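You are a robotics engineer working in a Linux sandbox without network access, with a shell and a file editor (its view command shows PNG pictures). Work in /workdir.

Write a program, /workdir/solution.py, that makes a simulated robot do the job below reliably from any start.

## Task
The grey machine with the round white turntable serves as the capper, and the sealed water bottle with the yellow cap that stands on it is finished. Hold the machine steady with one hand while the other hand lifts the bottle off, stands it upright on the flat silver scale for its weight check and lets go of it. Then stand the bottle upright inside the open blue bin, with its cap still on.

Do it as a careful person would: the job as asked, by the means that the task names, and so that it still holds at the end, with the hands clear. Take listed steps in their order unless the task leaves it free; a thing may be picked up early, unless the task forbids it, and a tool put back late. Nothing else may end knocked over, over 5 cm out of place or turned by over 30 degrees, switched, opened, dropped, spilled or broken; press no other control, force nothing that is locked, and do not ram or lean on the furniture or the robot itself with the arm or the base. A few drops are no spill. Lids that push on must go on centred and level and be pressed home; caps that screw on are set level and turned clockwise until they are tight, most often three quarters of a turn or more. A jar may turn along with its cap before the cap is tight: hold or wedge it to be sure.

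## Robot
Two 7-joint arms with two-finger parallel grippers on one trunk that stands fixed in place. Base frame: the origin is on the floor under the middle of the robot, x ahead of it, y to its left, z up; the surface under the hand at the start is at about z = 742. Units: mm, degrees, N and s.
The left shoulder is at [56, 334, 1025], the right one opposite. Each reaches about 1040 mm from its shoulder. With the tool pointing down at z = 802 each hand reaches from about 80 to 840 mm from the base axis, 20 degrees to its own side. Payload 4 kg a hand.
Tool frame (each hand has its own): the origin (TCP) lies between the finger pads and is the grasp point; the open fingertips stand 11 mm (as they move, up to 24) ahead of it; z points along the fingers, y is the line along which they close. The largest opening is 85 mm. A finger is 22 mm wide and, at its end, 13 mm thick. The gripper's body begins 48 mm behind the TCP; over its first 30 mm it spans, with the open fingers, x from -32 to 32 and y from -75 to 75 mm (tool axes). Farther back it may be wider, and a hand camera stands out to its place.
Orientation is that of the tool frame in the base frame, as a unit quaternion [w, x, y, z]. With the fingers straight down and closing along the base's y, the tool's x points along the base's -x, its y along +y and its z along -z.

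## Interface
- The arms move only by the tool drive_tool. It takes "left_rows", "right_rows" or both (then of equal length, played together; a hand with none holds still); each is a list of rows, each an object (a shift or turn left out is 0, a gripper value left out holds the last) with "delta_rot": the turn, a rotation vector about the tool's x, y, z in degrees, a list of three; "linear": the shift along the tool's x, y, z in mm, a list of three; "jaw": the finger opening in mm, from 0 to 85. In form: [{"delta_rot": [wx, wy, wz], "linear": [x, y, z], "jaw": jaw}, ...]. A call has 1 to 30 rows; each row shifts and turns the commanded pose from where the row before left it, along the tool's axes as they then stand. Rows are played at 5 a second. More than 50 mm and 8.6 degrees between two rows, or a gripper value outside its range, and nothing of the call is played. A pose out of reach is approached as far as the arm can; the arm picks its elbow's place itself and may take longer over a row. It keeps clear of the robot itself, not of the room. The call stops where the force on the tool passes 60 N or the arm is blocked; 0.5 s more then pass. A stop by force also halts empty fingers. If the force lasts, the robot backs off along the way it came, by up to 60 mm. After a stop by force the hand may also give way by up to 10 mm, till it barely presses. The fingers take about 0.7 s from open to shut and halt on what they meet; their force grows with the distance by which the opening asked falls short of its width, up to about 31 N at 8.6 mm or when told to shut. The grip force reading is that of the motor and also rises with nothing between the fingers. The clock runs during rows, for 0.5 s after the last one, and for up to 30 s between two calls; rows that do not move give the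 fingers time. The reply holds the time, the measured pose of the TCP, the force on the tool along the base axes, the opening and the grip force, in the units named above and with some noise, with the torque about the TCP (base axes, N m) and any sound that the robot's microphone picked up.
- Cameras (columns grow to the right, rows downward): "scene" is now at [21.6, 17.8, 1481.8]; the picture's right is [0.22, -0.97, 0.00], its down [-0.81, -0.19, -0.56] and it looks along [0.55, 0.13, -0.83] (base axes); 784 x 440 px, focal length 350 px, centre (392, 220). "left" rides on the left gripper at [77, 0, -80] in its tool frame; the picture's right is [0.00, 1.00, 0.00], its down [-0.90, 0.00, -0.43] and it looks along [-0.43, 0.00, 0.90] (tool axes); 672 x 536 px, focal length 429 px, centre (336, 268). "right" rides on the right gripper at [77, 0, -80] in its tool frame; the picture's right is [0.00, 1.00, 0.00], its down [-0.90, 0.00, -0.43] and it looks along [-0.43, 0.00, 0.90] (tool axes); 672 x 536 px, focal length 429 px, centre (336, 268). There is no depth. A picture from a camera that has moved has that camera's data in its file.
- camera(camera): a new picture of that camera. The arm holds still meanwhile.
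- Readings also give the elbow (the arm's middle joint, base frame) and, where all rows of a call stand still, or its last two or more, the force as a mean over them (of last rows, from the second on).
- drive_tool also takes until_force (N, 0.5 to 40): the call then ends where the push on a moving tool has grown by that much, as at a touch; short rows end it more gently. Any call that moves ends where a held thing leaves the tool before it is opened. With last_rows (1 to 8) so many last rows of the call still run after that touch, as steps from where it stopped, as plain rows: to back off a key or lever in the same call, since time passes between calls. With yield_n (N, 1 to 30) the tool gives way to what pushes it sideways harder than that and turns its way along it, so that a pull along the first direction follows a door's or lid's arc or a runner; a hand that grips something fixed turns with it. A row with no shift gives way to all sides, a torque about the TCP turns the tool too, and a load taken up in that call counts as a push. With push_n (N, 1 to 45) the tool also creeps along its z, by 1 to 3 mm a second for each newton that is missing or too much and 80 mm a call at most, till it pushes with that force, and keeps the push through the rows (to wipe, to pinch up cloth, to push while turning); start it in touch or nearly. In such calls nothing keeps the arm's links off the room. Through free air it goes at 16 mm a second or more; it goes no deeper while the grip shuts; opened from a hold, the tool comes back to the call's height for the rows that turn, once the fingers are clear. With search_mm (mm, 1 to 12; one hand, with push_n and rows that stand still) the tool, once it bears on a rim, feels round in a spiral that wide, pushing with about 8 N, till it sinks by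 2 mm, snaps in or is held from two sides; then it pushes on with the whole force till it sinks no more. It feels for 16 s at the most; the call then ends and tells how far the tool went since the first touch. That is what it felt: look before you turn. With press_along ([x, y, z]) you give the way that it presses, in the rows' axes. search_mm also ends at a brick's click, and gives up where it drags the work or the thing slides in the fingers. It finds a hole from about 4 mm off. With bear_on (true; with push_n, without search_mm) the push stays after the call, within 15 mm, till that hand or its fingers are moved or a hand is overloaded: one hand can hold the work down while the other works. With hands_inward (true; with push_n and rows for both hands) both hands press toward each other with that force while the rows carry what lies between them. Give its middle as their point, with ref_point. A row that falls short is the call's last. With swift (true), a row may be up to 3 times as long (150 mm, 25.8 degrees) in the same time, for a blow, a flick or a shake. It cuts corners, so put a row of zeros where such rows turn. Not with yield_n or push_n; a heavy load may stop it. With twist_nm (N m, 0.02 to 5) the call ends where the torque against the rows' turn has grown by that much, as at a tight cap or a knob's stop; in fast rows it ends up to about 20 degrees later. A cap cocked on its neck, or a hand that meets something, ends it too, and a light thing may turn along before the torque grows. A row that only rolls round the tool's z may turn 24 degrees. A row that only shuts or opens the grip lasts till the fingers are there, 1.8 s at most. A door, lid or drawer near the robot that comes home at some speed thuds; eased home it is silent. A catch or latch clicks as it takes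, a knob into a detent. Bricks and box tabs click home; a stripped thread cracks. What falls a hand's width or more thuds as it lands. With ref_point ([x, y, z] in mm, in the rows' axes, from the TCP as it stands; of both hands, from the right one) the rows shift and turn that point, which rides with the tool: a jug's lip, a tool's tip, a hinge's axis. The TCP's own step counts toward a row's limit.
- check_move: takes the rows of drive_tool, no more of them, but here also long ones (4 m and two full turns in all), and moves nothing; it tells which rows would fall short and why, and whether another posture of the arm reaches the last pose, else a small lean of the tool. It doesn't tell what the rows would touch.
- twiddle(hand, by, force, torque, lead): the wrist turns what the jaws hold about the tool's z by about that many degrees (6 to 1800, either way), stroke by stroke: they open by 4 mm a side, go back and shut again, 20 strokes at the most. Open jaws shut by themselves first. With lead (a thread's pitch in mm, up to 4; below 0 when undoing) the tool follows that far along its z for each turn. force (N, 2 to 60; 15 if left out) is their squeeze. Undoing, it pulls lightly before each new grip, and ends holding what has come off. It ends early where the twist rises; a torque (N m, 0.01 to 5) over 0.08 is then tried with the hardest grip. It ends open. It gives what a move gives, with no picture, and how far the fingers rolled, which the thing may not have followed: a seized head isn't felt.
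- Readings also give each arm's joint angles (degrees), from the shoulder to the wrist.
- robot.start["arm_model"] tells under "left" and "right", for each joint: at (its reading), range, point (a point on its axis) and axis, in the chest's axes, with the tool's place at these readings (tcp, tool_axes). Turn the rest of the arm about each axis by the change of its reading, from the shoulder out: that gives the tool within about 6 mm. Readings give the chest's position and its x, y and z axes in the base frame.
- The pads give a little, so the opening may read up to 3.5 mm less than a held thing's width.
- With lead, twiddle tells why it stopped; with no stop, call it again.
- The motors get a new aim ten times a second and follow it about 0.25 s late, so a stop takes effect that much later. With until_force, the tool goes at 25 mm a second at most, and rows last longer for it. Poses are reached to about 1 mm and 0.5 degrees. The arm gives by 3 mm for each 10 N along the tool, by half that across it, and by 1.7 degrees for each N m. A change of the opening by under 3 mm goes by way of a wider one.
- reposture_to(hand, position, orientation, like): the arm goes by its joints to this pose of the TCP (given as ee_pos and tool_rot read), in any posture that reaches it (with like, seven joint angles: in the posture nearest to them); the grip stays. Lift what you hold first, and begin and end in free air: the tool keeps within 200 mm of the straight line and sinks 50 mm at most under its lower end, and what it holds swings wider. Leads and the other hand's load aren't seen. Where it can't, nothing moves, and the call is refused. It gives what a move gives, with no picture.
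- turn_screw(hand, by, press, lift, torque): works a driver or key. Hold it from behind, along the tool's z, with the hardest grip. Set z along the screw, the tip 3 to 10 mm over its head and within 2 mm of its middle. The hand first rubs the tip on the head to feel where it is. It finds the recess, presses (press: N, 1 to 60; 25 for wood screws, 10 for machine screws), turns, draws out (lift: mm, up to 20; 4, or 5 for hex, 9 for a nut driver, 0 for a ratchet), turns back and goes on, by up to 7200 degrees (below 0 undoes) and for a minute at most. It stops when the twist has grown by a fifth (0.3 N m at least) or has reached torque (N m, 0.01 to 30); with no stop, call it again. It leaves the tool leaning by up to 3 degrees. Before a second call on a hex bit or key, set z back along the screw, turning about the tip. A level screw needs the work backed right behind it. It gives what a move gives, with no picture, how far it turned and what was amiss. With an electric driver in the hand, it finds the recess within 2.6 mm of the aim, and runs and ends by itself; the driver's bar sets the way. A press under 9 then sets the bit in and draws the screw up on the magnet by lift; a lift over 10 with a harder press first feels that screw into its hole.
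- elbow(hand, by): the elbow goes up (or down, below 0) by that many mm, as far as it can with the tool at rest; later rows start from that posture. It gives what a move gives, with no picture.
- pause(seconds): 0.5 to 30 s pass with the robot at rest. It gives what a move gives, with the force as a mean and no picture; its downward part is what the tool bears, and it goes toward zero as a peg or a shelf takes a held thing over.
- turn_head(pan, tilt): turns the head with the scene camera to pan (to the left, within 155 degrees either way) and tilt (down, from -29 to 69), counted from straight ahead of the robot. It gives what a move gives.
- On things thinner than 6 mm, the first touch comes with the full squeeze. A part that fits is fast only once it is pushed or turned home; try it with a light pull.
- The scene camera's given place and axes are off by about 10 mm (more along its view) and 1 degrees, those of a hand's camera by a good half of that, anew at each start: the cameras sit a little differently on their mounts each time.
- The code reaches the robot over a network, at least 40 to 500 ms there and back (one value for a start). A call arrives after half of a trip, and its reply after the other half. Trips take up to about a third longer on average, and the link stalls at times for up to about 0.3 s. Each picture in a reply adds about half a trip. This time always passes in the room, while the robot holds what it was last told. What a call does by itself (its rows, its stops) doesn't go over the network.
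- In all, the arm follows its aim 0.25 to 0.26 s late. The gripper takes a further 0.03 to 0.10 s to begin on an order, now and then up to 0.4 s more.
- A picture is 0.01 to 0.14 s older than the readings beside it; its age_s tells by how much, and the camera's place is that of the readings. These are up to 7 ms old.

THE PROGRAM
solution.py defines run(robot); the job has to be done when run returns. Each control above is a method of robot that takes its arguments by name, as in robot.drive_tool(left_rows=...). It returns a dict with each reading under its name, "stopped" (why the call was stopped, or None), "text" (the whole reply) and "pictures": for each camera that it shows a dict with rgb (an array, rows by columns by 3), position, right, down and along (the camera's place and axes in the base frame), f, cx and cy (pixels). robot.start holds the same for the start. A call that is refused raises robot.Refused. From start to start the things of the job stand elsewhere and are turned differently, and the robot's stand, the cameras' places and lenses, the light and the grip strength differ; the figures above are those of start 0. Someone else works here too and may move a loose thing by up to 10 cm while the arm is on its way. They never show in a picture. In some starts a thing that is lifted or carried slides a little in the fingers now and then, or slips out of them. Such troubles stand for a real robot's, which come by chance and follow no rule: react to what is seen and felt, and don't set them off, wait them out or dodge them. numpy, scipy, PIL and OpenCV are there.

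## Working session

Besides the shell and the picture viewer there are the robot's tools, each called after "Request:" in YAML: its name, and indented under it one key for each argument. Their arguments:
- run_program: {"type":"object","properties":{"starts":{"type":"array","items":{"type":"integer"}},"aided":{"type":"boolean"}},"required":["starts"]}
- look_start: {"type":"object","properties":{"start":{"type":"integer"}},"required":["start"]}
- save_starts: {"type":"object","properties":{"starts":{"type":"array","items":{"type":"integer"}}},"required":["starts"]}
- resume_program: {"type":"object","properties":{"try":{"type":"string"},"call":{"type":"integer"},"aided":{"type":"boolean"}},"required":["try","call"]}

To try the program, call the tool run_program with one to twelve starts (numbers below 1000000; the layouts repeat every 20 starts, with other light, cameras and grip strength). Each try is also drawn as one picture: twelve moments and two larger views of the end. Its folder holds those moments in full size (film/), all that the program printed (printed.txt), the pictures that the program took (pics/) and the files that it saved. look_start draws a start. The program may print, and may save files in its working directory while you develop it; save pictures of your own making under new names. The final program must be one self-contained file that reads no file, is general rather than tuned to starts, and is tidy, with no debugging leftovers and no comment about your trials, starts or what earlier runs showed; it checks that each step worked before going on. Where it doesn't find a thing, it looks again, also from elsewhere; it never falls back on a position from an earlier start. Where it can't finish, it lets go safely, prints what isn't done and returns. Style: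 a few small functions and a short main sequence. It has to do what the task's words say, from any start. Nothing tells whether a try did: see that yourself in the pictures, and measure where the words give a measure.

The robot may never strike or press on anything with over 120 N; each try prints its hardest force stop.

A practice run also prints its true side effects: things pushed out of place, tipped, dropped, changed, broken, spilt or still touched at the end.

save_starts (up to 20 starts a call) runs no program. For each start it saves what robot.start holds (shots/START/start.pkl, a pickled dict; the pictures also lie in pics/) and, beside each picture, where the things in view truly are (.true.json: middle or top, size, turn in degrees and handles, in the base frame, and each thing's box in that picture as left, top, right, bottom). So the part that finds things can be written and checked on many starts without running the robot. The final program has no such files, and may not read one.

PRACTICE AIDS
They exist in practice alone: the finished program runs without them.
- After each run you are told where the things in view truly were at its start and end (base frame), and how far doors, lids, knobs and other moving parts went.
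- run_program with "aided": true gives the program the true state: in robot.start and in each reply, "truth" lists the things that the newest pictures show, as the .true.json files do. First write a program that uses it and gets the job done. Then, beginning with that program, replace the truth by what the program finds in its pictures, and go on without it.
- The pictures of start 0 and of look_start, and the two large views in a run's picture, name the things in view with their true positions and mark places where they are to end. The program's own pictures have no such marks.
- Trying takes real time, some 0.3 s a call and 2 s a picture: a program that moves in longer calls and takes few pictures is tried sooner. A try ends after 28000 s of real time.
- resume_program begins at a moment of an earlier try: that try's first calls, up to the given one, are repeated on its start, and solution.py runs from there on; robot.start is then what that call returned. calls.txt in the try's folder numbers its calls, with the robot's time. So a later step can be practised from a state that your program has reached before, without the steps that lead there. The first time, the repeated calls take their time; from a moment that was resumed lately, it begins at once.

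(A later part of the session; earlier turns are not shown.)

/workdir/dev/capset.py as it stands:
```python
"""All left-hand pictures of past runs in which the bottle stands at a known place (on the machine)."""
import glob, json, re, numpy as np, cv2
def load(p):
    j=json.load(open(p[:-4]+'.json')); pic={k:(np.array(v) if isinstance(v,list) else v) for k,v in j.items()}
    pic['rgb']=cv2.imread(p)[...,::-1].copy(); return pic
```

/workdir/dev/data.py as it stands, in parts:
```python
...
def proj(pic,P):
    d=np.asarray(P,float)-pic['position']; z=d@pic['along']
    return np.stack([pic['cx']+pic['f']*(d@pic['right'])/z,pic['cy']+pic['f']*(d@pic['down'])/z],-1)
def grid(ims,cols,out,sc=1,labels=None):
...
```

Request:
run_program:
  starts: [151110,262231,373352,484473,595594,606615,717736,828857,939978,140199,251301,362412]

```text
start 151110: the program ran to its end; ended at 118 s after 65 calls; force stops 0; side effects: none; picture: runs/020_start151110/film.png
truly, at the start (base frame, mm): turntable scanner middle [823.0, -100.0, 874.0], turned 180.0 degrees; water bottle middle [810.0, -100.0, 906.0], turned 180.0 degrees; bench scale pan top [603.0, 130.0, 758.0], turned -90.0 degrees; parts bin top [319.0, 96.0, 744.0], turned 53.0 degrees; nut bin middle [319.0, 96.0, 802.0], turned 53.0 degrees; bench scale tare button middle [499.0, 75.0, 759.0], slid to -0.0 (shut 0.0, open 2.0); bench scale middle [585.0, 130.0, 749.0], turned -90.0 degrees; pad of test slips middle [565.0, 360.0, 744.0], turned -88.0 degrees; bench sponge middle [550.0, -70.0, 756.0]; flat plug middle [528.0, -325.0, 745.0], turned -124.0 degrees; lid middle [810.0, -100.0, 1009.0], turned 180.0 degrees; gauge plunger middle [825.0, 275.0, 1063.0], slid to -0.0 (shut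 0.0, open 85.0); barrel plug middle [583.0, -343.0, 745.0], turned -138.0 degrees
truly, at the end (base frame, mm): turntable scanner middle [823.0, -100.0, 874.0], turned 180.0 degrees; water bottle middle [326.0, 97.0, 850.0], turned 147.0 degrees; bench scale pan top [603.0, 130.0, 758.0], turned -90.0 degrees; lid middle [326.0, 97.0, 954.0], turned 147.0 degrees; power lead middle [507.0, -480.0, 745.0]; data lead middle [486.0, -519.0, 744.0]; nut bin middle [319.0, 96.0, 802.0], turned 53.0 degrees; red lead middle [534.0, -620.0, 745.0]; flat plug middle [528.0, -325.0, 745.0], turned -124.0 degrees; barrel plug middle [583.0, -343.0, 745.0], turned -138.0 degrees; data lead plug middle [556.0, -655.0, 745.0], turned -179.0 degrees; bench scale tare button middle [499.0, 75.0, 759.0], slid to -0.0 (shut 0.0, open 2.0)
truly, parts that move: bench scale tare button slides from 0 (shut) to 2 (open) mm: -0 at the start, -0 to -0 on the way, -0 at the end; gauge plunger slides from 0 (shut) to 85 (open) mm: -0 at the start, -0 to -0 on the way, -0 at the end; scanner run key slides from 0 (shut) to 2 (open) mm: -0 at the start, -0 to -0 on the way, -0 at the end; gauge zero key slides from 0 (shut) to 2 (open) mm: -0 at the start, -0 to -0 on the way, -0 at the end; scanner platter turns from 0 (shut) to 360 (open) degrees: -0 at the start, -0 to -0 on the way, 0 at the end; lens flap turns from 0 (shut) to 120 (open) degrees: 0 at the start, 0 to 0.5 on the way, 0.5 at the end; gauge power key slides from 0 (shut) to 2 (open) mm: -0 at the start, -0 to -0 on the way, -0 at the end
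Done: the bottle was weighed and stands in the bin.

start 262231: the program ran to its end; ended at 126 s after 68 calls; force stops 0; side effects: none; picture: runs/020_start262231/film.png
truly, at the start (base frame, mm): turntable scanner middle [823.0, -100.0, 874.0], turned 180.0 degrees; water bottle middle [810.0, -100.0, 906.0], turned 180.0 degrees; bench scale pan top [603.0, 130.0, 758.0], turned -90.0 degrees; parts bin top [355.0, 319.0, 744.0], turned -8.0 degrees; nut bin middle [355.0, 319.0, 802.0], turned -8.0 degrees; data lead middle [486.0, -519.0, 744.0]; lead sleeve middle [495.0, -617.0, 745.0], turned -177.0 degrees; power lead middle [507.0, -480.0, 745.0]; red lead middle [534.0, -620.0, 745.0]; data lead plug middle [556.0, -655.0, 745.0], turned -179.0 degrees; power lead plug middle [572.0, -632.0, 745.0], turned 157.0 degrees; bench scale tare button middle [499.0, 75.0, 759.0], slid to -0.0 (shut 0.0, open 2.0); pad of test slips middle [565.0, 360.0, 744.0], turned -88.0 degrees; flat plug middle [528.0, -325.0, 745.0], turned -124.0 degrees; bench scale middle [585.0, 130.0, 749.0], turned -90.0 degrees; gauge plunger middle [825.0, 275.0, 1063.0], slid to -0.0 (shut 0.0, open 85.0)
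truly, at the end (base frame, mm): turntable scanner middle [823.0, -100.0, 874.0], turned 180.0 degrees; water bottle middle [348.0, 321.0, 850.0], turned -174.0 degrees; bench scale pan top [603.0, 130.0, 758.0], turned -90.0 degrees; lid middle [348.0, 321.0, 954.0], turned -174.0 degrees; power lead middle [507.0, -480.0, 745.0]; data lead middle [486.0, -519.0, 744.0]; nut bin middle [355.0, 319.0, 802.0], turned -8.0 degrees; red lead middle [534.0, -620.0, 745.0]; flat plug middle [528.0, -325.0, 745.0], turned -124.0 degrees; barrel plug middle [583.0, -343.0, 745.0], turned -138.0 degrees; data lead plug middle [556.0, -655.0, 745.0], turned -179.0 degrees; pad of test slips middle [565.0, 360.0, 744.0], turned -88.0 degrees
truly, parts that move: bench scale tare button slides from 0 (shut) to 2 (open) mm: -0 at the start, -0 to -0 on the way, -0 at the end; gauge plunger slides from 0 (shut) to 85 (open) mm: -0 at the start, -0 to -0 on the way, -0 at the end; scanner run key slides from 0 (shut) to 2 (open) mm: -0 at the start, -0 to -0 on the way, -0 at the end; scanner platter turns from 0 (shut) to 360 (open) degrees: -0 at the start, -0 to -0 on the way, 0 at the end; lens flap turns from 0 (shut) to 120 (open) degrees: 0 at the start, 0 to 0.6 on the way, 0.6 at the end; gauge zero key slides from 0 (shut) to 2 (open) mm: -0 at the start, -0 to -0 on the way, -0 at the end; gauge power key slides from 0 (shut) to 2 (open) mm: -0 at the start, -0 to -0 on the way, -0 at the end
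Done: the bottle was weighed and stands in the bin.

start 373352: the program ran to its end; ended at 123 s after 65 calls; force stops 0; side effects: none; picture: runs/020_start373352/film.png
truly, at the start (base frame, mm): turntable scanner middle [873.0, -150.0, 874.0], turned 180.0 degrees; water bottle middle [860.0, -150.0, 906.0], turned 180.0 degrees; bench scale pan top [653.0, 80.0, 758.0], turned -90.0 degrees; parts bin top [394.0, 75.0, 744.0], turned 155.0 degrees; nut bin middle [394.0, 75.0, 802.0], turned 155.0 degrees; bench sponge middle [600.0, -120.0, 756.0]; bench scale tare button middle [549.0, 25.0, 759.0], slid to -0.0 (shut 0.0, open 2.0); lid middle [860.0, -150.0, 1009.0], turned 180.0 degrees; flat plug middle [578.0, -375.0, 745.0], turned -124.0 degrees
truly, at the end (base frame, mm): turntable scanner middle [873.0, -150.0, 874.0], turned 180.0 degrees; water bottle middle [399.0, 71.0, 850.0], turned 174.0 degrees; bench scale pan top [653.0, 80.0, 758.0], turned -90.0 degrees; lid middle [399.0, 71.0, 954.0], turned 174.0 degrees; power lead middle [557.0, -530.0, 745.0]; data lead middle [535.0, -569.0, 744.0]; nut bin middle [394.0, 75.0, 802.0], turned 155.0 degrees; flat plug middle [578.0, -375.0, 745.0], turned -124.0 degrees; barrel plug middle [633.0, -393.0, 745.0], turned -138.0 degrees; lead sleeve middle [545.0, -667.0, 745.0], turned -177.0 degrees; bench scale tare button middle [549.0, 25.0, 759.0], slid to -0.0 (shut 0.0, open 2.0); red lead middle [584.0, -670.0, 745.0]; power lead plug middle [622.0, -682.0, 745.0], turned 157.0 degrees; data lead plug middle [606.0, -705.0, 745.0], turned -179.0 degrees; bench scale middle [635.0, 80.0, 749.0], turned -90.0 degrees
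truly, parts that move: bench scale tare button slides from 0 (shut) to 2 (open) mm: -0 at the start, -0 to -0 on the way, -0 at the end; gauge plunger slides from 0 (shut) to 85 (open) mm: -0 at the start, -0 to -0 on the way, -0 at the end; scanner run key slides from 0 (shut) to 2 (open) mm: -0 at the start, -0 to -0 on the way, -0 at the end; gauge zero key slides from 0 (shut) to 2 (open) mm: -0 at the start, -0 to -0 on the way, -0 at the end; scanner platter turns from 0 (shut) to 360 (open) degrees: -0 at the start, -0 to 0.1 on the way, 0.1 at the end; lens flap turns from 0 (shut) to 120 (open) degrees: 0 at the start, 0 to 0.6 on the way, 0.6 at the end; gauge power key slides from 0 (shut) to 2 (open) mm: -0 at the start, -0 to -0 on the way, -0 at the end
Done: the bottle was weighed and stands in the bin.

start 484473: the program ran to its end; ended at 126 s after 67 calls; force stops 0; side effects: none; picture: runs/020_start484473/film.png
truly, at the start (base frame, mm): turntable scanner middle [823.0, -150.0, 874.0], turned -180.0 degrees; water bottle middle [810.0, -150.0, 906.0], turned -180.0 degrees; bench scale pan top [603.0, 80.0, 758.0], turned -90.0 degrees; parts bin top [352.0, 387.0, 744.0], turned -156.0 degrees; bench sponge middle [550.0, -120.0, 756.0]; bench scale tare button middle [499.0, 25.0, 759.0], slid to -0.0 (shut 0.0, open 2.0); lid middle [810.0, -150.0, 1009.0], turned 180.0 degrees; nut bin middle [352.0, 387.0, 802.0], turned -156.0 degrees; scanner run key middle [697.0, -64.0, 791.0], slid to -0.0 (shut 0.0, open 2.0); flat plug middle [529.0, -375.0, 745.0], turned -124.0 degrees; gauge plunger middle [825.0, 225.0, 1063.0], slid to -0.0 (shut 0.0, open 85.0); bench scale middle [585.0, 80.0, 749.0], turned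 -90.0 degrees; pad of test slips middle [565.0, 310.0, 744.0], turned -88.0 degrees; barrel plug middle [583.0, -393.0, 745.0], turned -138.0 degrees
truly, at the end (base frame, mm): turntable scanner middle [823.0, -150.0, 874.0], turned -180.0 degrees; water bottle middle [347.0, 389.0, 850.0], turned -157.0 degrees; bench scale pan top [603.0, 80.0, 758.0], turned -90.0 degrees; lid middle [347.0, 389.0, 954.0], turned -157.0 degrees; power lead middle [507.0, -530.0, 745.0]; nut bin middle [352.0, 387.0, 802.0], turned -156.0 degrees; data lead middle [486.0, -569.0, 744.0]; flat plug middle [529.0, -375.0, 745.0], turned -124.0 degrees; barrel plug middle [583.0, -393.0, 745.0], turned -138.0 degrees; lead sleeve middle [495.0, -667.0, 745.0], turned -177.0 degrees; red lead middle [535.0, -670.0, 745.0]; power lead plug middle [573.0, -682.0, 745.0], turned 157.0 degrees; data lead plug middle [556.0, -705.0, 745.0], turned -179.0 degrees; pad of test slips middle [565.0, 310.0, 744.0], turned -88.0 degrees; batch slip middle [570.0, 460.0, 740.0]; rubber stamp middle [530.0, 590.0, 779.0], turned -90.0 degrees
truly, parts that move: bench scale tare button slides from 0 (shut) to 2 (open) mm: -0 at the start, -0 to -0 on the way, -0 at the end; scanner run key slides from 0 (shut) to 2 (open) mm: -0 at the start, -0 to -0 on the way, -0 at the end; gauge plunger slides from 0 (shut) to 85 (open) mm: -0 at the start, -0 to -0 on the way, -0 at the end; lens flap turns from 0 (shut) to 120 (open) degrees: 0 at the start, 0 to 0.6 on the way, 0.6 at the end; scanner platter turns from 0 (shut) to 360 (open) degrees: -0 at the start, -0 to -0 on the way, -0 at the end; gauge zero key slides from 0 (shut) to 2 (open) mm: -0 at the start, -0 to -0 on the way, -0 at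 the end; gauge power key slides from 0 (shut) to 2 (open) mm: -0 at the start, -0 to -0 on the way, -0 at the end
Done: the bottle was weighed and stands in the bin.

start 595594: the program ran to its end; ended at 109 s after 67 calls; force stops 0; side effects: none; picture: runs/020_start595594/film.png
truly, at the start (base frame, mm): turntable scanner middle [823.0, -200.0, 874.0], turned 180.0 degrees; water bottle middle [810.0, -200.0, 906.0], turned 180.0 degrees; bench scale pan top [603.0, 30.0, 758.0], turned -90.0 degrees; parts bin top [299.0, 288.0, 744.0], turned -160.0 degrees; bench sponge middle [550.0, -170.0, 756.0]; bench scale tare button middle [499.0, -25.0, 759.0], slid to -0.0 (shut 0.0, open 2.0); lid middle [810.0, -200.0, 1009.0], turned 180.0 degrees; nut bin middle [299.0, 288.0, 802.0], turned -160.0 degrees; flat plug middle [528.0, -425.0, 745.0], turned -124.0 degrees; scanner run key middle [697.0, -114.0, 791.0], slid to -0.0 (shut 0.0, open 2.0)
truly, at the end (base frame, mm): turntable scanner middle [823.0, -200.0, 874.0], turned 180.0 degrees; water bottle middle [298.0, 290.0, 850.0], turned -165.0 degrees; bench scale pan top [603.0, 30.0, 758.0], turned -90.0 degrees; lid middle [298.0, 290.0, 954.0], turned -165.0 degrees; flat plug middle [528.0, -425.0, 745.0], turned -124.0 degrees; nut bin middle [299.0, 288.0, 802.0], turned -160.0 degrees; power lead middle [507.0, -580.0, 745.0]; barrel plug middle [583.0, -443.0, 745.0], turned -138.0 degrees; data lead middle [485.0, -619.0, 744.0]; red lead middle [534.0, -720.0, 745.0]; data lead plug middle [556.0, -755.0, 745.0], turned -179.0 degrees
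truly, parts that move: bench scale tare button slides from 0 (shut) to 2 (open) mm: -0 at the start, -0 to -0 on the way, -0 at the end; scanner run key slides from 0 (shut) to 2 (open) mm: -0 at the start, -0 to -0 on the way, -0 at the end; gauge plunger slides from 0 (shut) to 85 (open) mm: -0 at the start, -0 to -0 on the way, -0 at the end; gauge zero key slides from 0 (shut) to 2 (open) mm: -0 at the start, -0 to -0 on the way, -0 at the end; scanner platter turns from 0 (shut) to 360 (open) degrees: -0 at the start, -0 to -0 on the way, -0 at the end; lens flap turns from 0 (shut) to 120 (open) degrees: 0 at the start, 0 to 0.5 on the way, 0.5 at the end; gauge power key slides from 0 (shut) to 2 (open) mm: -0 at the start, -0 to -0 on the way, -0 at the end
Done: the bottle was weighed and stands in the bin.

start 606615: the program ran to its end; ended at 114 s after 65 calls; force stops 0; side effects: none; picture: runs/020_start606615/film.png
truly, at the start (base frame, mm): turntable scanner middle [823.0, -100.0, 874.0], turned 180.0 degrees; water bottle middle [810.0, -100.0, 906.0], turned 180.0 degrees; bench scale pan top [603.0, 130.0, 758.0], turned -90.0 degrees; parts bin top [343.0, 406.0, 744.0], turned 109.0 degrees; bench sponge middle [550.0, -70.0, 756.0]; nut bin middle [343.0, 406.0, 802.0], turned 109.0 degrees; gauge plunger middle [825.0, 275.0, 1063.0], slid to -0.0 (shut 0.0, open 85.0); lid middle [810.0, -100.0, 1009.0], turned 180.0 degrees; pad of test slips middle [565.0, 360.0, 744.0], turned -88.0 degrees; flat plug middle [528.0, -325.0, 745.0], turned -124.0 degrees; bench scale tare button middle [499.0, 75.0, 759.0], slid to -0.0 (shut 0.0, open 2.0); scanner run key middle [697.0, -14.0, 791.0], slid to -0.0 (shut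 0.0, open 2.0); barrel plug middle [583.0, -343.0, 745.0], turned -138.0 degrees; bench scale middle [585.0, 130.0, 749.0], turned -90.0 degrees; batch slip middle [570.0, 510.0, 740.0]
truly, at the end (base frame, mm): turntable scanner middle [823.0, -100.0, 874.0], turned 180.0 degrees; water bottle middle [332.0, 408.0, 850.0], turned -154.0 degrees; bench scale pan top [603.0, 130.0, 758.0], turned -90.0 degrees; lid middle [332.0, 408.0, 954.0], turned -154.0 degrees; power lead middle [507.0, -480.0, 745.0]; data lead middle [486.0, -519.0, 744.0]; nut bin middle [343.0, 406.0, 802.0], turned 109.0 degrees; lead sleeve middle [495.0, -617.0, 745.0], turned -177.0 degrees; red lead middle [534.0, -620.0, 745.0]; flat plug middle [528.0, -325.0, 745.0], turned -124.0 degrees; barrel plug middle [583.0, -343.0, 745.0], turned -138.0 degrees; power lead plug middle [572.0, -632.0, 745.0], turned 157.0 degrees; data lead plug middle [556.0, -655.0, 745.0], turned -179.0 degrees; pad of test slips middle [565.0, 360.0, 744.0], turned -88.0 degrees
truly, parts that move: gauge plunger slides from 0 (shut) to 85 (open) mm: -0 at the start, -0 to -0 on the way, -0 at the end; bench scale tare button slides from 0 (shut) to 2 (open) mm: -0 at the start, -0 to -0 on the way, -0 at the end; scanner run key slides from 0 (shut) to 2 (open) mm: -0 at the start, -0 to -0 on the way, -0 at the end; scanner platter turns from 0 (shut) to 360 (open) degrees: -0 at the start, -0 to -0 on the way, -0 at the end; lens flap turns from 0 (shut) to 120 (open) degrees: 0 at the start, 0 to 0.5 on the way, 0.5 at the end; gauge zero key slides from 0 (shut) to 2 (open) mm: -0 at the start, -0 to -0 on the way, -0 at the end; gauge power key slides from 0 (shut) to 2 (open) mm: -0 at the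 start, -0 to -0 on the way, -0 at the end
Done: the bottle was weighed and stands in the bin.

start 717736: the program ran to its end; ended at 126 s after 65 calls; force stops 0; side effects: none; picture: runs/020_start717736/film.png
truly, at the start (base frame, mm): turntable scanner middle [823.0, -200.0, 874.0], turned -180.0 degrees; water bottle middle [810.0, -200.0, 906.0], turned -180.0 degrees; bench scale pan top [603.0, 30.0, 758.0], turned -90.0 degrees; parts bin top [342.0, 201.0, 744.0], turned -178.0 degrees; bench sponge middle [550.0, -170.0, 756.0]; nut bin middle [342.0, 201.0, 802.0], turned -178.0 degrees; bench scale tare button middle [499.0, -25.0, 759.0], slid to -0.0 (shut 0.0, open 2.0); gauge plunger middle [825.0, 175.0, 1063.0], slid to -0.0 (shut 0.0, open 85.0); lid middle [810.0, -200.0, 1009.0], turned 180.0 degrees; scanner run key middle [697.0, -114.0, 791.0], slid to -0.0 (shut 0.0, open 2.0); flat plug middle [529.0, -425.0, 745.0], turned -124.0 degrees; bench scale middle [585.0, 30.0, 749.0], turned -90.0 degrees; pad of test slips middle [565.0, 260.0, 744.0], turned -88.0 degrees; barrel plug middle [583.0, -443.0, 745.0], turned -138.0 degrees
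truly, at the end (base frame, mm): turntable scanner middle [823.0, -200.0, 874.0], turned -180.0 degrees; water bottle middle [335.0, 202.0, 850.0], turned 179.0 degrees; bench scale pan top [603.0, 30.0, 758.0], turned -90.0 degrees; lid middle [335.0, 202.0, 954.0], turned 179.0 degrees; flat plug middle [529.0, -425.0, 745.0], turned -124.0 degrees; power lead middle [507.0, -580.0, 745.0]; nut bin middle [342.0, 201.0, 802.0], turned -177.0 degrees; barrel plug middle [583.0, -443.0, 745.0], turned -138.0 degrees; data lead middle [486.0, -619.0, 744.0]; lead sleeve middle [495.0, -717.0, 745.0], turned -177.0 degrees; red lead middle [535.0, -720.0, 745.0]; power lead plug middle [573.0, -732.0, 745.0], turned 157.0 degrees; data lead plug middle [556.0, -755.0, 745.0], turned -179.0 degrees; pad of test slips middle [565.0, 260.0, 744.0], turned -88.0 degrees; bench scale tare button middle [499.0, -25.0, 759.0], slid to -0.0 (shut 0.0, open 2.0)
truly, parts that move: bench scale tare button slides from 0 (shut) to 2 (open) mm: -0 at the start, -0 to -0 on the way, -0 at the end; gauge plunger slides from 0 (shut) to 85 (open) mm: -0 at the start, -0 to -0 on the way, -0 at the end; scanner run key slides from 0 (shut) to 2 (open) mm: -0 at the start, -0 to -0 on the way, -0 at the end; gauge zero key slides from 0 (shut) to 2 (open) mm: -0 at the start, -0 to -0 on the way, -0 at the end; scanner platter turns from 0 (shut) to 360 (open) degrees: -0 at the start, -0 to 0.1 on the way, 0.1 at the end; lens flap turns from 0 (shut) to 120 (open) degrees: 0 at the start, 0 to 0.6 on the way, 0.6 at the end; gauge power key slides from 0 (shut) to 2 (open) mm: -0 at the start, -0 to -0 on the way, -0 at the end
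Done: the bottle was weighed and stands in the bin.

start 828857: the program ran to its end; ended at 113 s after 65 calls; force stops 0; side effects: none; picture: runs/020_start828857/film.png
truly, at the start (base frame, mm): turntable scanner middle [823.0, -150.0, 874.0], turned 180.0 degrees; water bottle middle [810.0, -150.0, 906.0], turned 180.0 degrees; bench scale pan top [603.0, 80.0, 758.0], turned -90.0 degrees; parts bin top [328.0, 56.0, 744.0], turned -153.0 degrees; flat plug middle [528.0, -375.0, 745.0], turned -124.0 degrees; nut bin middle [328.0, 56.0, 802.0], turned -153.0 degrees; barrel plug middle [583.0, -393.0, 745.0], turned -138.0 degrees; bench sponge middle [550.0, -120.0, 756.0]; lid middle [810.0, -150.0, 1009.0], turned 180.0 degrees; bench scale tare button middle [499.0, 25.0, 759.0], slid to -0.0 (shut 0.0, open 2.0); bench scale middle [585.0, 80.0, 749.0], turned -90.0 degrees; pad of test slips middle [565.0, 310.0, 744.0], turned -88.0 degrees; gauge plunger middle [825.0, 225.0, 1063.0], slid to -0.0 (shut 0.0, open 85.0); power lead middle [507.0, -530.0, 745.0]; data lead middle [485.0, -569.0, 744.0]
truly, at the end (base frame, mm): turntable scanner middle [823.0, -150.0, 874.0], turned 180.0 degrees; water bottle middle [327.0, 53.0, 850.0], turned 146.0 degrees; bench scale pan top [603.0, 80.0, 758.0], turned -90.0 degrees; lid middle [327.0, 53.0, 954.0], turned 146.0 degrees; power lead middle [507.0, -530.0, 745.0]; data lead middle [485.0, -569.0, 744.0]; nut bin middle [328.0, 56.0, 802.0], turned -153.0 degrees; flat plug middle [528.0, -375.0, 745.0], turned -124.0 degrees; barrel plug middle [583.0, -393.0, 745.0], turned -138.0 degrees; red lead middle [534.0, -670.0, 745.0]; bench scale tare button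 middle [499.0, 25.0, 759.0], slid to -0.0 (shut 0.0, open 2.0); data lead plug middle [556.0, -705.0, 745.0], turned -179.0 degrees; bench scale middle [585.0, 80.0, 749.0], turned -90.0 degrees
truly, parts that move: bench scale tare button slides from 0 (shut) to 2 (open) mm: -0 at the start, -0 to -0 on the way, -0 at the end; gauge plunger slides from 0 (shut) to 85 (open) mm: -0 at the start, -0 to -0 on the way, -0 at the end; scanner run key slides from 0 (shut) to 2 (open) mm: -0 at the start, -0 to -0 on the way, -0 at the end; gauge zero key slides from 0 (shut) to 2 (open) mm: -0 at the start, -0 to -0 on the way, -0 at the end; scanner platter turns from 0 (shut) to 360 (open) degrees: -0 at the start, -0 to 0.3 on the way, 0.3 at the end; lens flap turns from 0 (shut) to 120 (open) degrees: 0 at the start, 0 to 0.5 on the way, 0.5 at the end; gauge power key slides from 0 (shut) to 2 (open) mm: -0 at the start, -0 to -0 on the way, -0 at the end
Done: the bottle was weighed and stands in the bin.

start 939978: the program ran to its end; ended at 109 s after 65 calls; force stops 0; side effects: none; picture: runs/020_start939978/film.png
truly, at the start (base frame, mm): turntable scanner middle [823.0, -150.0, 874.0], turned 180.0 degrees; water bottle middle [810.0, -150.0, 906.0], turned 180.0 degrees; bench scale pan top [603.0, 80.0, 758.0], turned -90.0 degrees; parts bin top [324.0, 392.0, 744.0], turned -90.0 degrees; bench sponge middle [550.0, -120.0, 756.0]; bench scale tare button middle [499.0, 25.0, 759.0], slid to -0.0 (shut 0.0, open 2.0); lid middle [810.0, -150.0, 1009.0], turned 180.0 degrees; bench scale middle [585.0, 80.0, 749.0], turned -90.0 degrees; nut bin middle [324.0, 392.0, 802.0], turned -90.0 degrees; gauge plunger middle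 [825.0, 225.0, 1063.0], slid to -0.0 (shut 0.0, open 85.0); pad of test slips middle [565.0, 310.0, 744.0], turned -88.0 degrees; scanner run key middle [697.0, -64.0, 791.0], slid to -0.0 (shut 0.0, open 2.0); flat plug middle [528.0, -375.0, 745.0], turned -124.0 degrees
truly, at the end (base frame, mm): turntable scanner middle [823.0, -150.0, 874.0], turned 180.0 degrees; water bottle middle [315.0, 398.0, 850.0], turned -155.0 degrees; bench scale pan top [603.0, 80.0, 758.0], turned -90.0 degrees; lid middle [315.0, 398.0, 954.0], turned -155.0 degrees; power lead middle [507.0, -530.0, 745.0]; data lead middle [485.0, -569.0, 744.0]; flat plug middle [528.0, -375.0, 745.0], turned -124.0 degrees; nut bin middle [324.0, 392.0, 802.0], turned -90.0 degrees; barrel plug middle [583.0, -393.0, 745.0], turned -138.0 degrees; red lead middle [534.0, -670.0, 745.0]; data lead plug middle [556.0, -705.0, 745.0], turned -179.0 degrees
truly, parts that move: bench scale tare button slides from 0 (shut) to 2 (open) mm: -0 at the start, -0 to -0 on the way, -0 at the end; gauge plunger slides from 0 (shut) to 85 (open) mm: -0 at the start, -0 to -0 on the way, -0 at the end; scanner run key slides from 0 (shut) to 2 (open) mm: -0 at the start, -0 to -0 on the way, -0 at the end; gauge zero key slides from 0 (shut) to 2 (open) mm: -0 at the start, -0 to -0 on the way, -0 at the end; lens flap turns from 0 (shut) to 120 (open) degrees: 0 at the start, 0 to 0.5 on the way, 0.5 at the end; scanner platter turns from 0 (shut) to 360 (open) degrees: -0 at the start, -0 to -0 on the way, 0 at the end; gauge power key slides from 0 (shut) to 2 (open) mm: -0 at the start, -0 to -0 on the way, -0 at the end
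Done: the bottle was weighed and stands in the bin.

start 140199: the program ran to its end; ended at 113 s after 65 calls; force stops 0; side effects: none; picture: runs/020_start140199/film.png
truly, at the start (base frame, mm): turntable scanner middle [823.0, -150.0, 874.0], turned 180.0 degrees; water bottle middle [810.0, -150.0, 906.0], turned 180.0 degrees; bench scale pan top [603.0, 80.0, 758.0], turned -90.0 degrees; parts bin top [336.0, 237.0, 744.0], turned -18.0 degrees; bench sponge middle [550.0, -120.0, 756.0]; nut bin middle [336.0, 237.0, 802.0], turned -18.0 degrees; bench scale tare button middle [499.0, 25.0, 759.0], slid to -0.0 (shut 0.0, open 2.0); lid middle [810.0, -150.0, 1009.0], turned 180.0 degrees; flat plug middle [528.0, -375.0, 745.0], turned -124.0 degrees; scanner run key middle [697.0, -64.0, 791.0], slid to -0.0 (shut 0.0, open 2.0); barrel plug middle [583.0, -393.0, 745.0], turned -138.0 degrees; bench scale middle [585.0, 80.0, 749.0], turned -90.0 degrees; gauge plunger middle [825.0, 225.0, 1063.0], slid to -0.0 (shut 0.0, open 85.0); pad of test slips middle [565.0, 310.0, 744.0], turned -88.0 degrees
truly, at the end (base frame, mm): turntable scanner middle [823.0, -150.0, 874.0], turned 180.0 degrees; water bottle middle [342.0, 232.0, 850.0], turned 174.0 degrees; bench scale pan top [603.0, 80.0, 758.0], turned -90.0 degrees; lid middle [342.0, 232.0, 954.0], turned 174.0 degrees; power lead middle [507.0, -530.0, 745.0]; data lead middle [485.0, -569.0, 744.0]; flat plug middle [528.0, -375.0, 745.0], turned -124.0 degrees; nut bin middle [336.0, 237.0, 802.0], turned -18.0 degrees; barrel plug middle [583.0, -393.0, 745.0], turned -138.0 degrees; red lead middle [534.0, -670.0, 745.0]; data lead plug middle [556.0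, -705.0, 745.0], turned -179.0 degrees; bench scale tare button middle [499.0, 25.0, 759.0], slid to -0.0 (shut 0.0, open 2.0); pad of test slips middle [565.0, 310.0, 744.0], turned -88.0 degrees
truly, parts that move: bench scale tare button slides from 0 (shut) to 2 (open) mm: -0 at the start, -0 to -0 on the way, -0 at the end; scanner run key slides from 0 (shut) to 2 (open) mm: -0 at the start, -0 to -0 on the way, -0 at the end; gauge plunger slides from 0 (shut) to 85 (open) mm: -0 at the start, -0 to -0 on the way, -0 at the end; scanner platter turns from 0 (shut) to 360 (open) degrees: -0 at the start, -0 to -0 on the way, 0 at the end; lens flap turns from 0 (shut) to 120 (open) degrees: 0 at the start, 0 to 0.5 on the way, 0.5 at the end; gauge zero key slides from 0 (shut) to 2 (open) mm: -0 at the start, -0 to -0 on the way, -0 at the end; gauge power key slides from 0 (shut) to 2 (open) mm: -0 at the start, -0 to -0 on the way, -0 at the end
Done: the bottle was weighed and stands in the bin.

start 251301: the program ran to its end; ended at 114 s after 68 calls; force stops 0; side effects: none; picture: runs/020_start251301/film.png
truly, at the start (base frame, mm): turntable scanner middle [873.0, -200.0, 874.0], turned 180.0 degrees; water bottle middle [860.0, -200.0, 906.0], turned 180.0 degrees; bench scale pan top [653.0, 30.0, 758.0], turned -90.0 degrees; parts bin top [349.0, 79.0, 744.0], turned 94.0 degrees; nut bin middle [349.0, 79.0, 802.0], turned 94.0 degrees; bench sponge middle [600.0, -170.0, 756.0]; bench scale tare button middle [549.0, -25.0, 759.0], slid to -0.0 (shut 0.0, open 2.0); pad of test slips middle [615.0, 260.0, 744.0], turned -88.0 degrees; bench scale middle [635.0, 30.0, 749.0], turned -90.0 degrees; gauge plunger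 middle [875.0, 175.0, 1063.0], slid to -0.0 (shut 0.0, open 85.0); flat plug middle [578.0, -425.0, 745.0], turned -124.0 degrees
truly, at the end (base frame, mm): turntable scanner middle [873.0, -200.0, 874.0], turned 180.0 degrees; water bottle middle [346.0, 73.0, 850.0], turned 172.0 degrees; bench scale pan top [653.0, 30.0, 758.0], turned -90.0 degrees; lid middle [346.0, 73.0, 954.0], turned 172.0 degrees; nut bin middle [349.0, 79.0, 802.0], turned 94.0 degrees; flat plug middle [578.0, -425.0, 745.0], turned -124.0 degrees; power lead middle [557.0, -580.0, 745.0]; data lead middle [535.0, -619.0, 744.0]; barrel plug middle [633.0, -443.0, 745.0], turned -138.0 degrees; lead sleeve middle [545.0, -717.0, 745.0], turned -177.0 degrees; bench scale tare button middle [549.0, -25.0, 759.0], slid to -0.0 (shut 0.0, open 2.0); red lead middle [584.0, -720.0, 745.0]; power lead plug middle [622.0, -732.0, 745.0], turned 157.0 degrees
truly, parts that move: bench scale tare button slides from 0 (shut) to 2 (open) mm: -0 at the start, -0 to -0 on the way, -0 at the end; gauge plunger slides from 0 (shut) to 85 (open) mm: -0 at the start, -0 to -0 on the way, -0 at the end; scanner run key slides from 0 (shut) to 2 (open) mm: -0 at the start, -0 to -0 on the way, -0 at the end; gauge zero key slides from 0 (shut) to 2 (open) mm: -0 at the start, -0 to -0 on the way, -0 at the end; scanner platter turns from 0 (shut) to 360 (open) degrees: -0 at the start, -0.1 to -0 on the way, -0.1 at the end; lens flap turns from 0 (shut) to 120 (open) degrees: 0 at the start, 0 to 0.5 on the way, 0.5 at the end; gauge power key slides from 0 (shut) to 2 (open) mm: -0 at the start, -0 to -0 on the way, -0 at the end
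Done: the bottle was weighed and stands in the bin.

start 362412: the program ran to its end; ended at 113 s after 65 calls; force stops 0; side effects: none; picture: runs/020_start362412/film.png
truly, at the start (base frame, mm): turntable scanner middle [873.0, -150.0, 874.0], turned 180.0 degrees; water bottle middle [860.0, -150.0, 906.0], turned 180.0 degrees; bench scale pan top [653.0, 80.0, 758.0], turned -90.0 degrees; parts bin top [394.0, 75.0, 744.0], turned 155.0 degrees; nut bin middle [394.0, 75.0, 802.0], turned 155.0 degrees; flat plug middle [578.0, -375.0, 745.0], turned -124.0 degrees; bench scale tare button middle [549.0, 25.0, 759.0], slid to -0.0 (shut 0.0, open 2.0); bench sponge middle [600.0, -120.0, 756.0]; barrel plug middle [633.0, -393.0, 745.0], turned -138.0 degrees; bench scale middle [635.0, 80.0, 749.0], turned -90.0 degrees; pad of test slips middle [615.0, 310.0, 744.0], turned -88.0 degrees; lid middle [860.0, -150.0, 1009.0], turned 180.0 degrees; power lead middle [557.0, -530.0, 745.0]
truly, at the end (base frame, mm): turntable scanner middle [873.0, -150.0, 874.0], turned 180.0 degrees; water bottle middle [399.0, 76.0, 850.0], turned 173.0 degrees; bench scale pan top [653.0, 80.0, 758.0], turned -90.0 degrees; lid middle [399.0, 76.0, 954.0], turned 173.0 degrees; power lead middle [557.0, -530.0, 745.0]; nut bin middle [394.0, 75.0, 802.0], turned 155.0 degrees; data lead middle [535.0, -569.0, 744.0]; flat plug middle [578.0, -375.0, 745.0], turned -124.0 degrees; barrel plug middle [633.0, -393.0, 745.0], turned -138.0 degrees; bench scale tare button middle [549.0, 25.0, 759.0], slid to -0.0 (shut 0.0, open 2.0); red lead middle [584.0, -670.0, 745.0]; bench scale middle [635.0, 80.0, 749.0], turned -90.0 degrees
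truly, parts that move: bench scale tare button slides from 0 (shut) to 2 (open) mm: -0 at the start, -0 to -0 on the way, -0 at the end; gauge plunger slides from 0 (shut) to 85 (open) mm: -0 at the start, -0 to -0 on the way, -0 at the end; gauge zero key slides from 0 (shut) to 2 (open) mm: -0 at the start, -0 to -0 on the way, -0 at the end; lens flap turns from 0 (shut) to 120 (open) degrees: 0 at the start, 0 to 0.5 on the way, 0.5 at the end; scanner run key slides from 0 (shut) to 2 (open) mm: -0 at the start, -0 to -0 on the way, -0 at the end; scanner platter turns from 0 (shut) to 360 (open) degrees: -0 at the start, -0 to 0.5 on the way, 0.2 at the end; gauge power key slides from 0 (shut) to 2 (open) mm: -0 at the start, -0 to -0 on the way, -0 at the end
Done: the bottle was weighed and stands in the bin.
```

```bash
cd /workdir/dev && cat > v1.py <<'EOF'
import sys; sys.path.insert(0,'/workdir/dev')
from capset import *; from data import grid, proj; from mkset import lay
ims=[];lab=[]
for d in sorted(glob.glob('/workdir/runs/020_*')):
    s=int(d.split('start')[-1]); L=lay(s); P=sorted(glob.glob(d+'/pics/*.png'))
    sc=[p for p in P if 'scene' in p][1:]; le=[p for p in P if 'left' in p][1:]
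    pic=load(sc[4]); u,v=proj(pic,np.r_[(L['machine']+L['scale'])/2+[0,-40],860]).astype(int)
    ims.append(cv2.resize(pic['rgb'][max(v-80,0):v+80,u-100:u+100],(250,200))); lab.append(s)
    p=[p for p in le if p>sc[4]][0]; pic=load(p); u,v=proj(pic,np.r_[L['scale'],800]).astype(int)
    ims.append(cv2.resize(pic['rgb'][max(v-120,0):v+120,u-150:u+150],(250,200))); lab.append('')
grid(ims,6,'a.png',labels=lab)
EOF
python3 v1.py
```

```text
(no output)
```

View /workdir/dev/a.png

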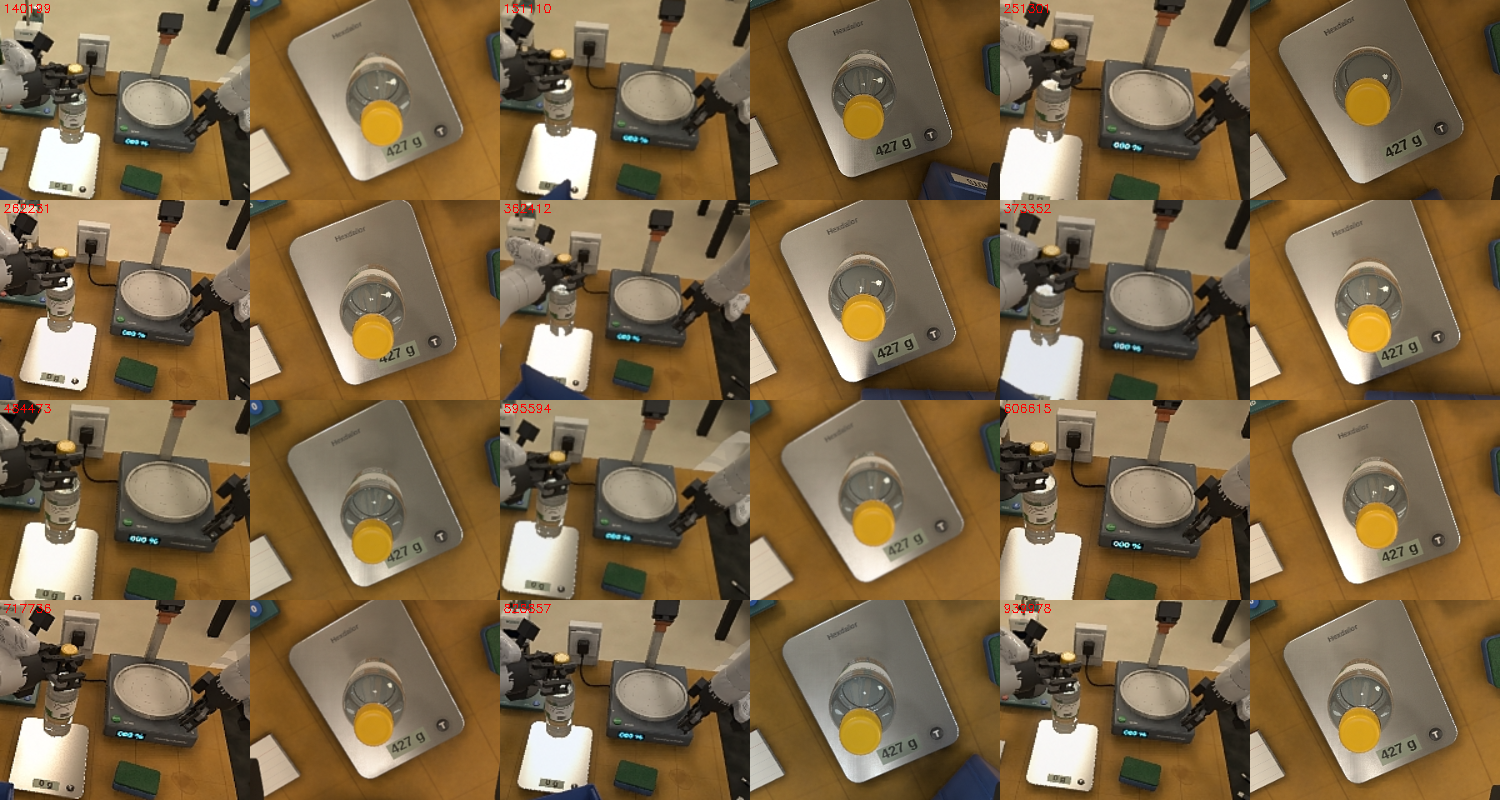

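View /workdir/runs/020_start251301/film.png

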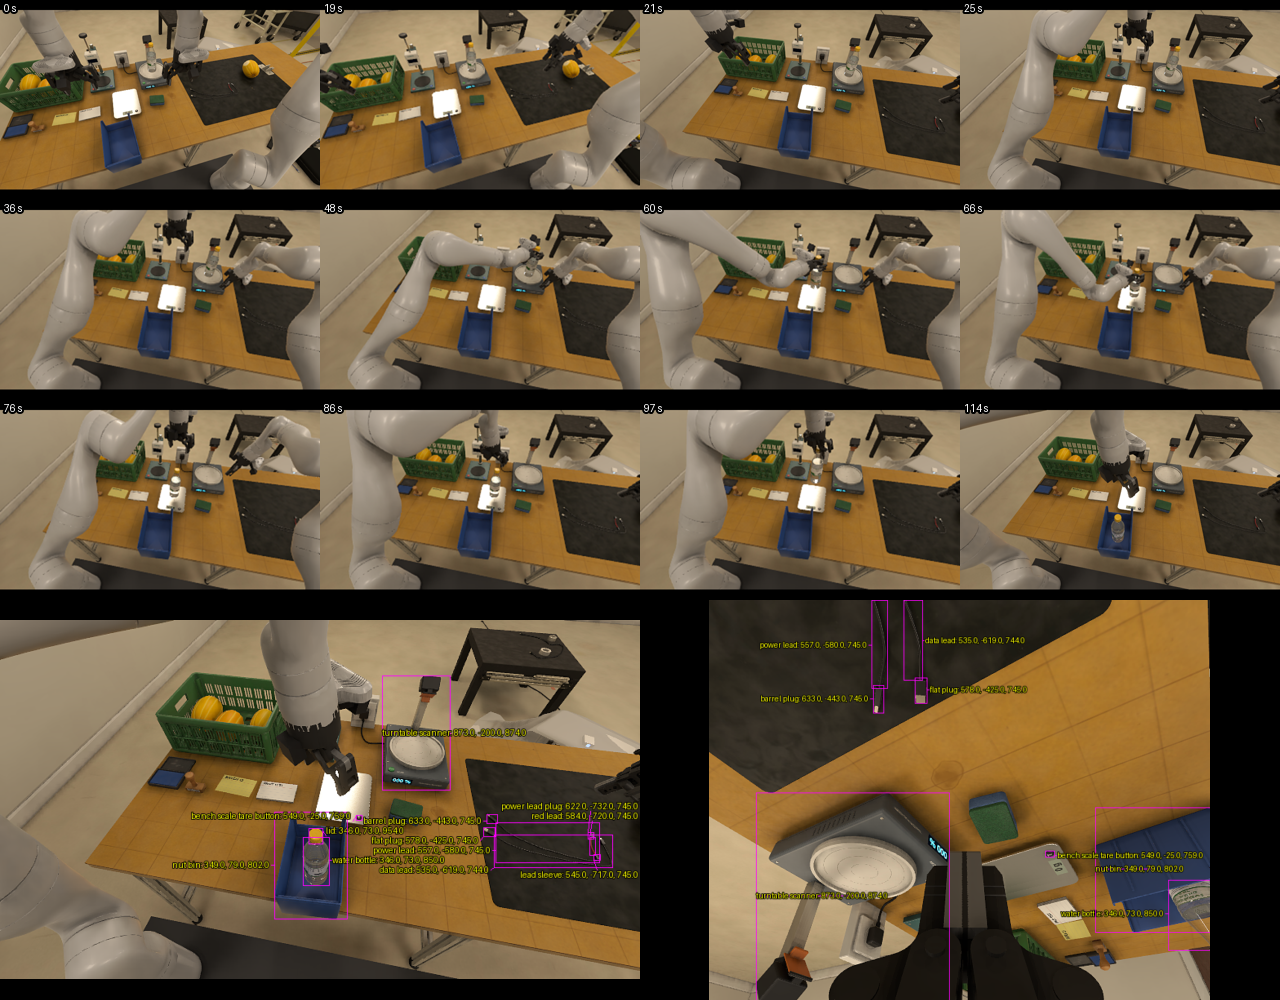

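```bash
cd /workdir && cmp solution.py runs/020_start362412/solution.py && cmp solution.py runs/018_start20357/solution.py && echo "same as tested"; grep -nE "open\(|pickle|truth|imwrite|sleep|trial|debug" solution.py; grep -n "print(" solution.py; python3 -m pyflakes solution.py 2>/dev/null; wc -l solution.py; cat runs/018_*/printed.txt runs/020_*/printed.txt | sort | uniq -c
```

```text
same as tested
456:            print(f"On the way to the {target}: {trouble}.")
483:            print(f"Not done ({trouble}): " + "; ".join(name for name, _ in steps[done:]) + ".")
487:    print("Done: the bottle was weighed and stands in the bin.")
487 solution.py
     24 Done: the bottle was weighed and stands in the bin.
```

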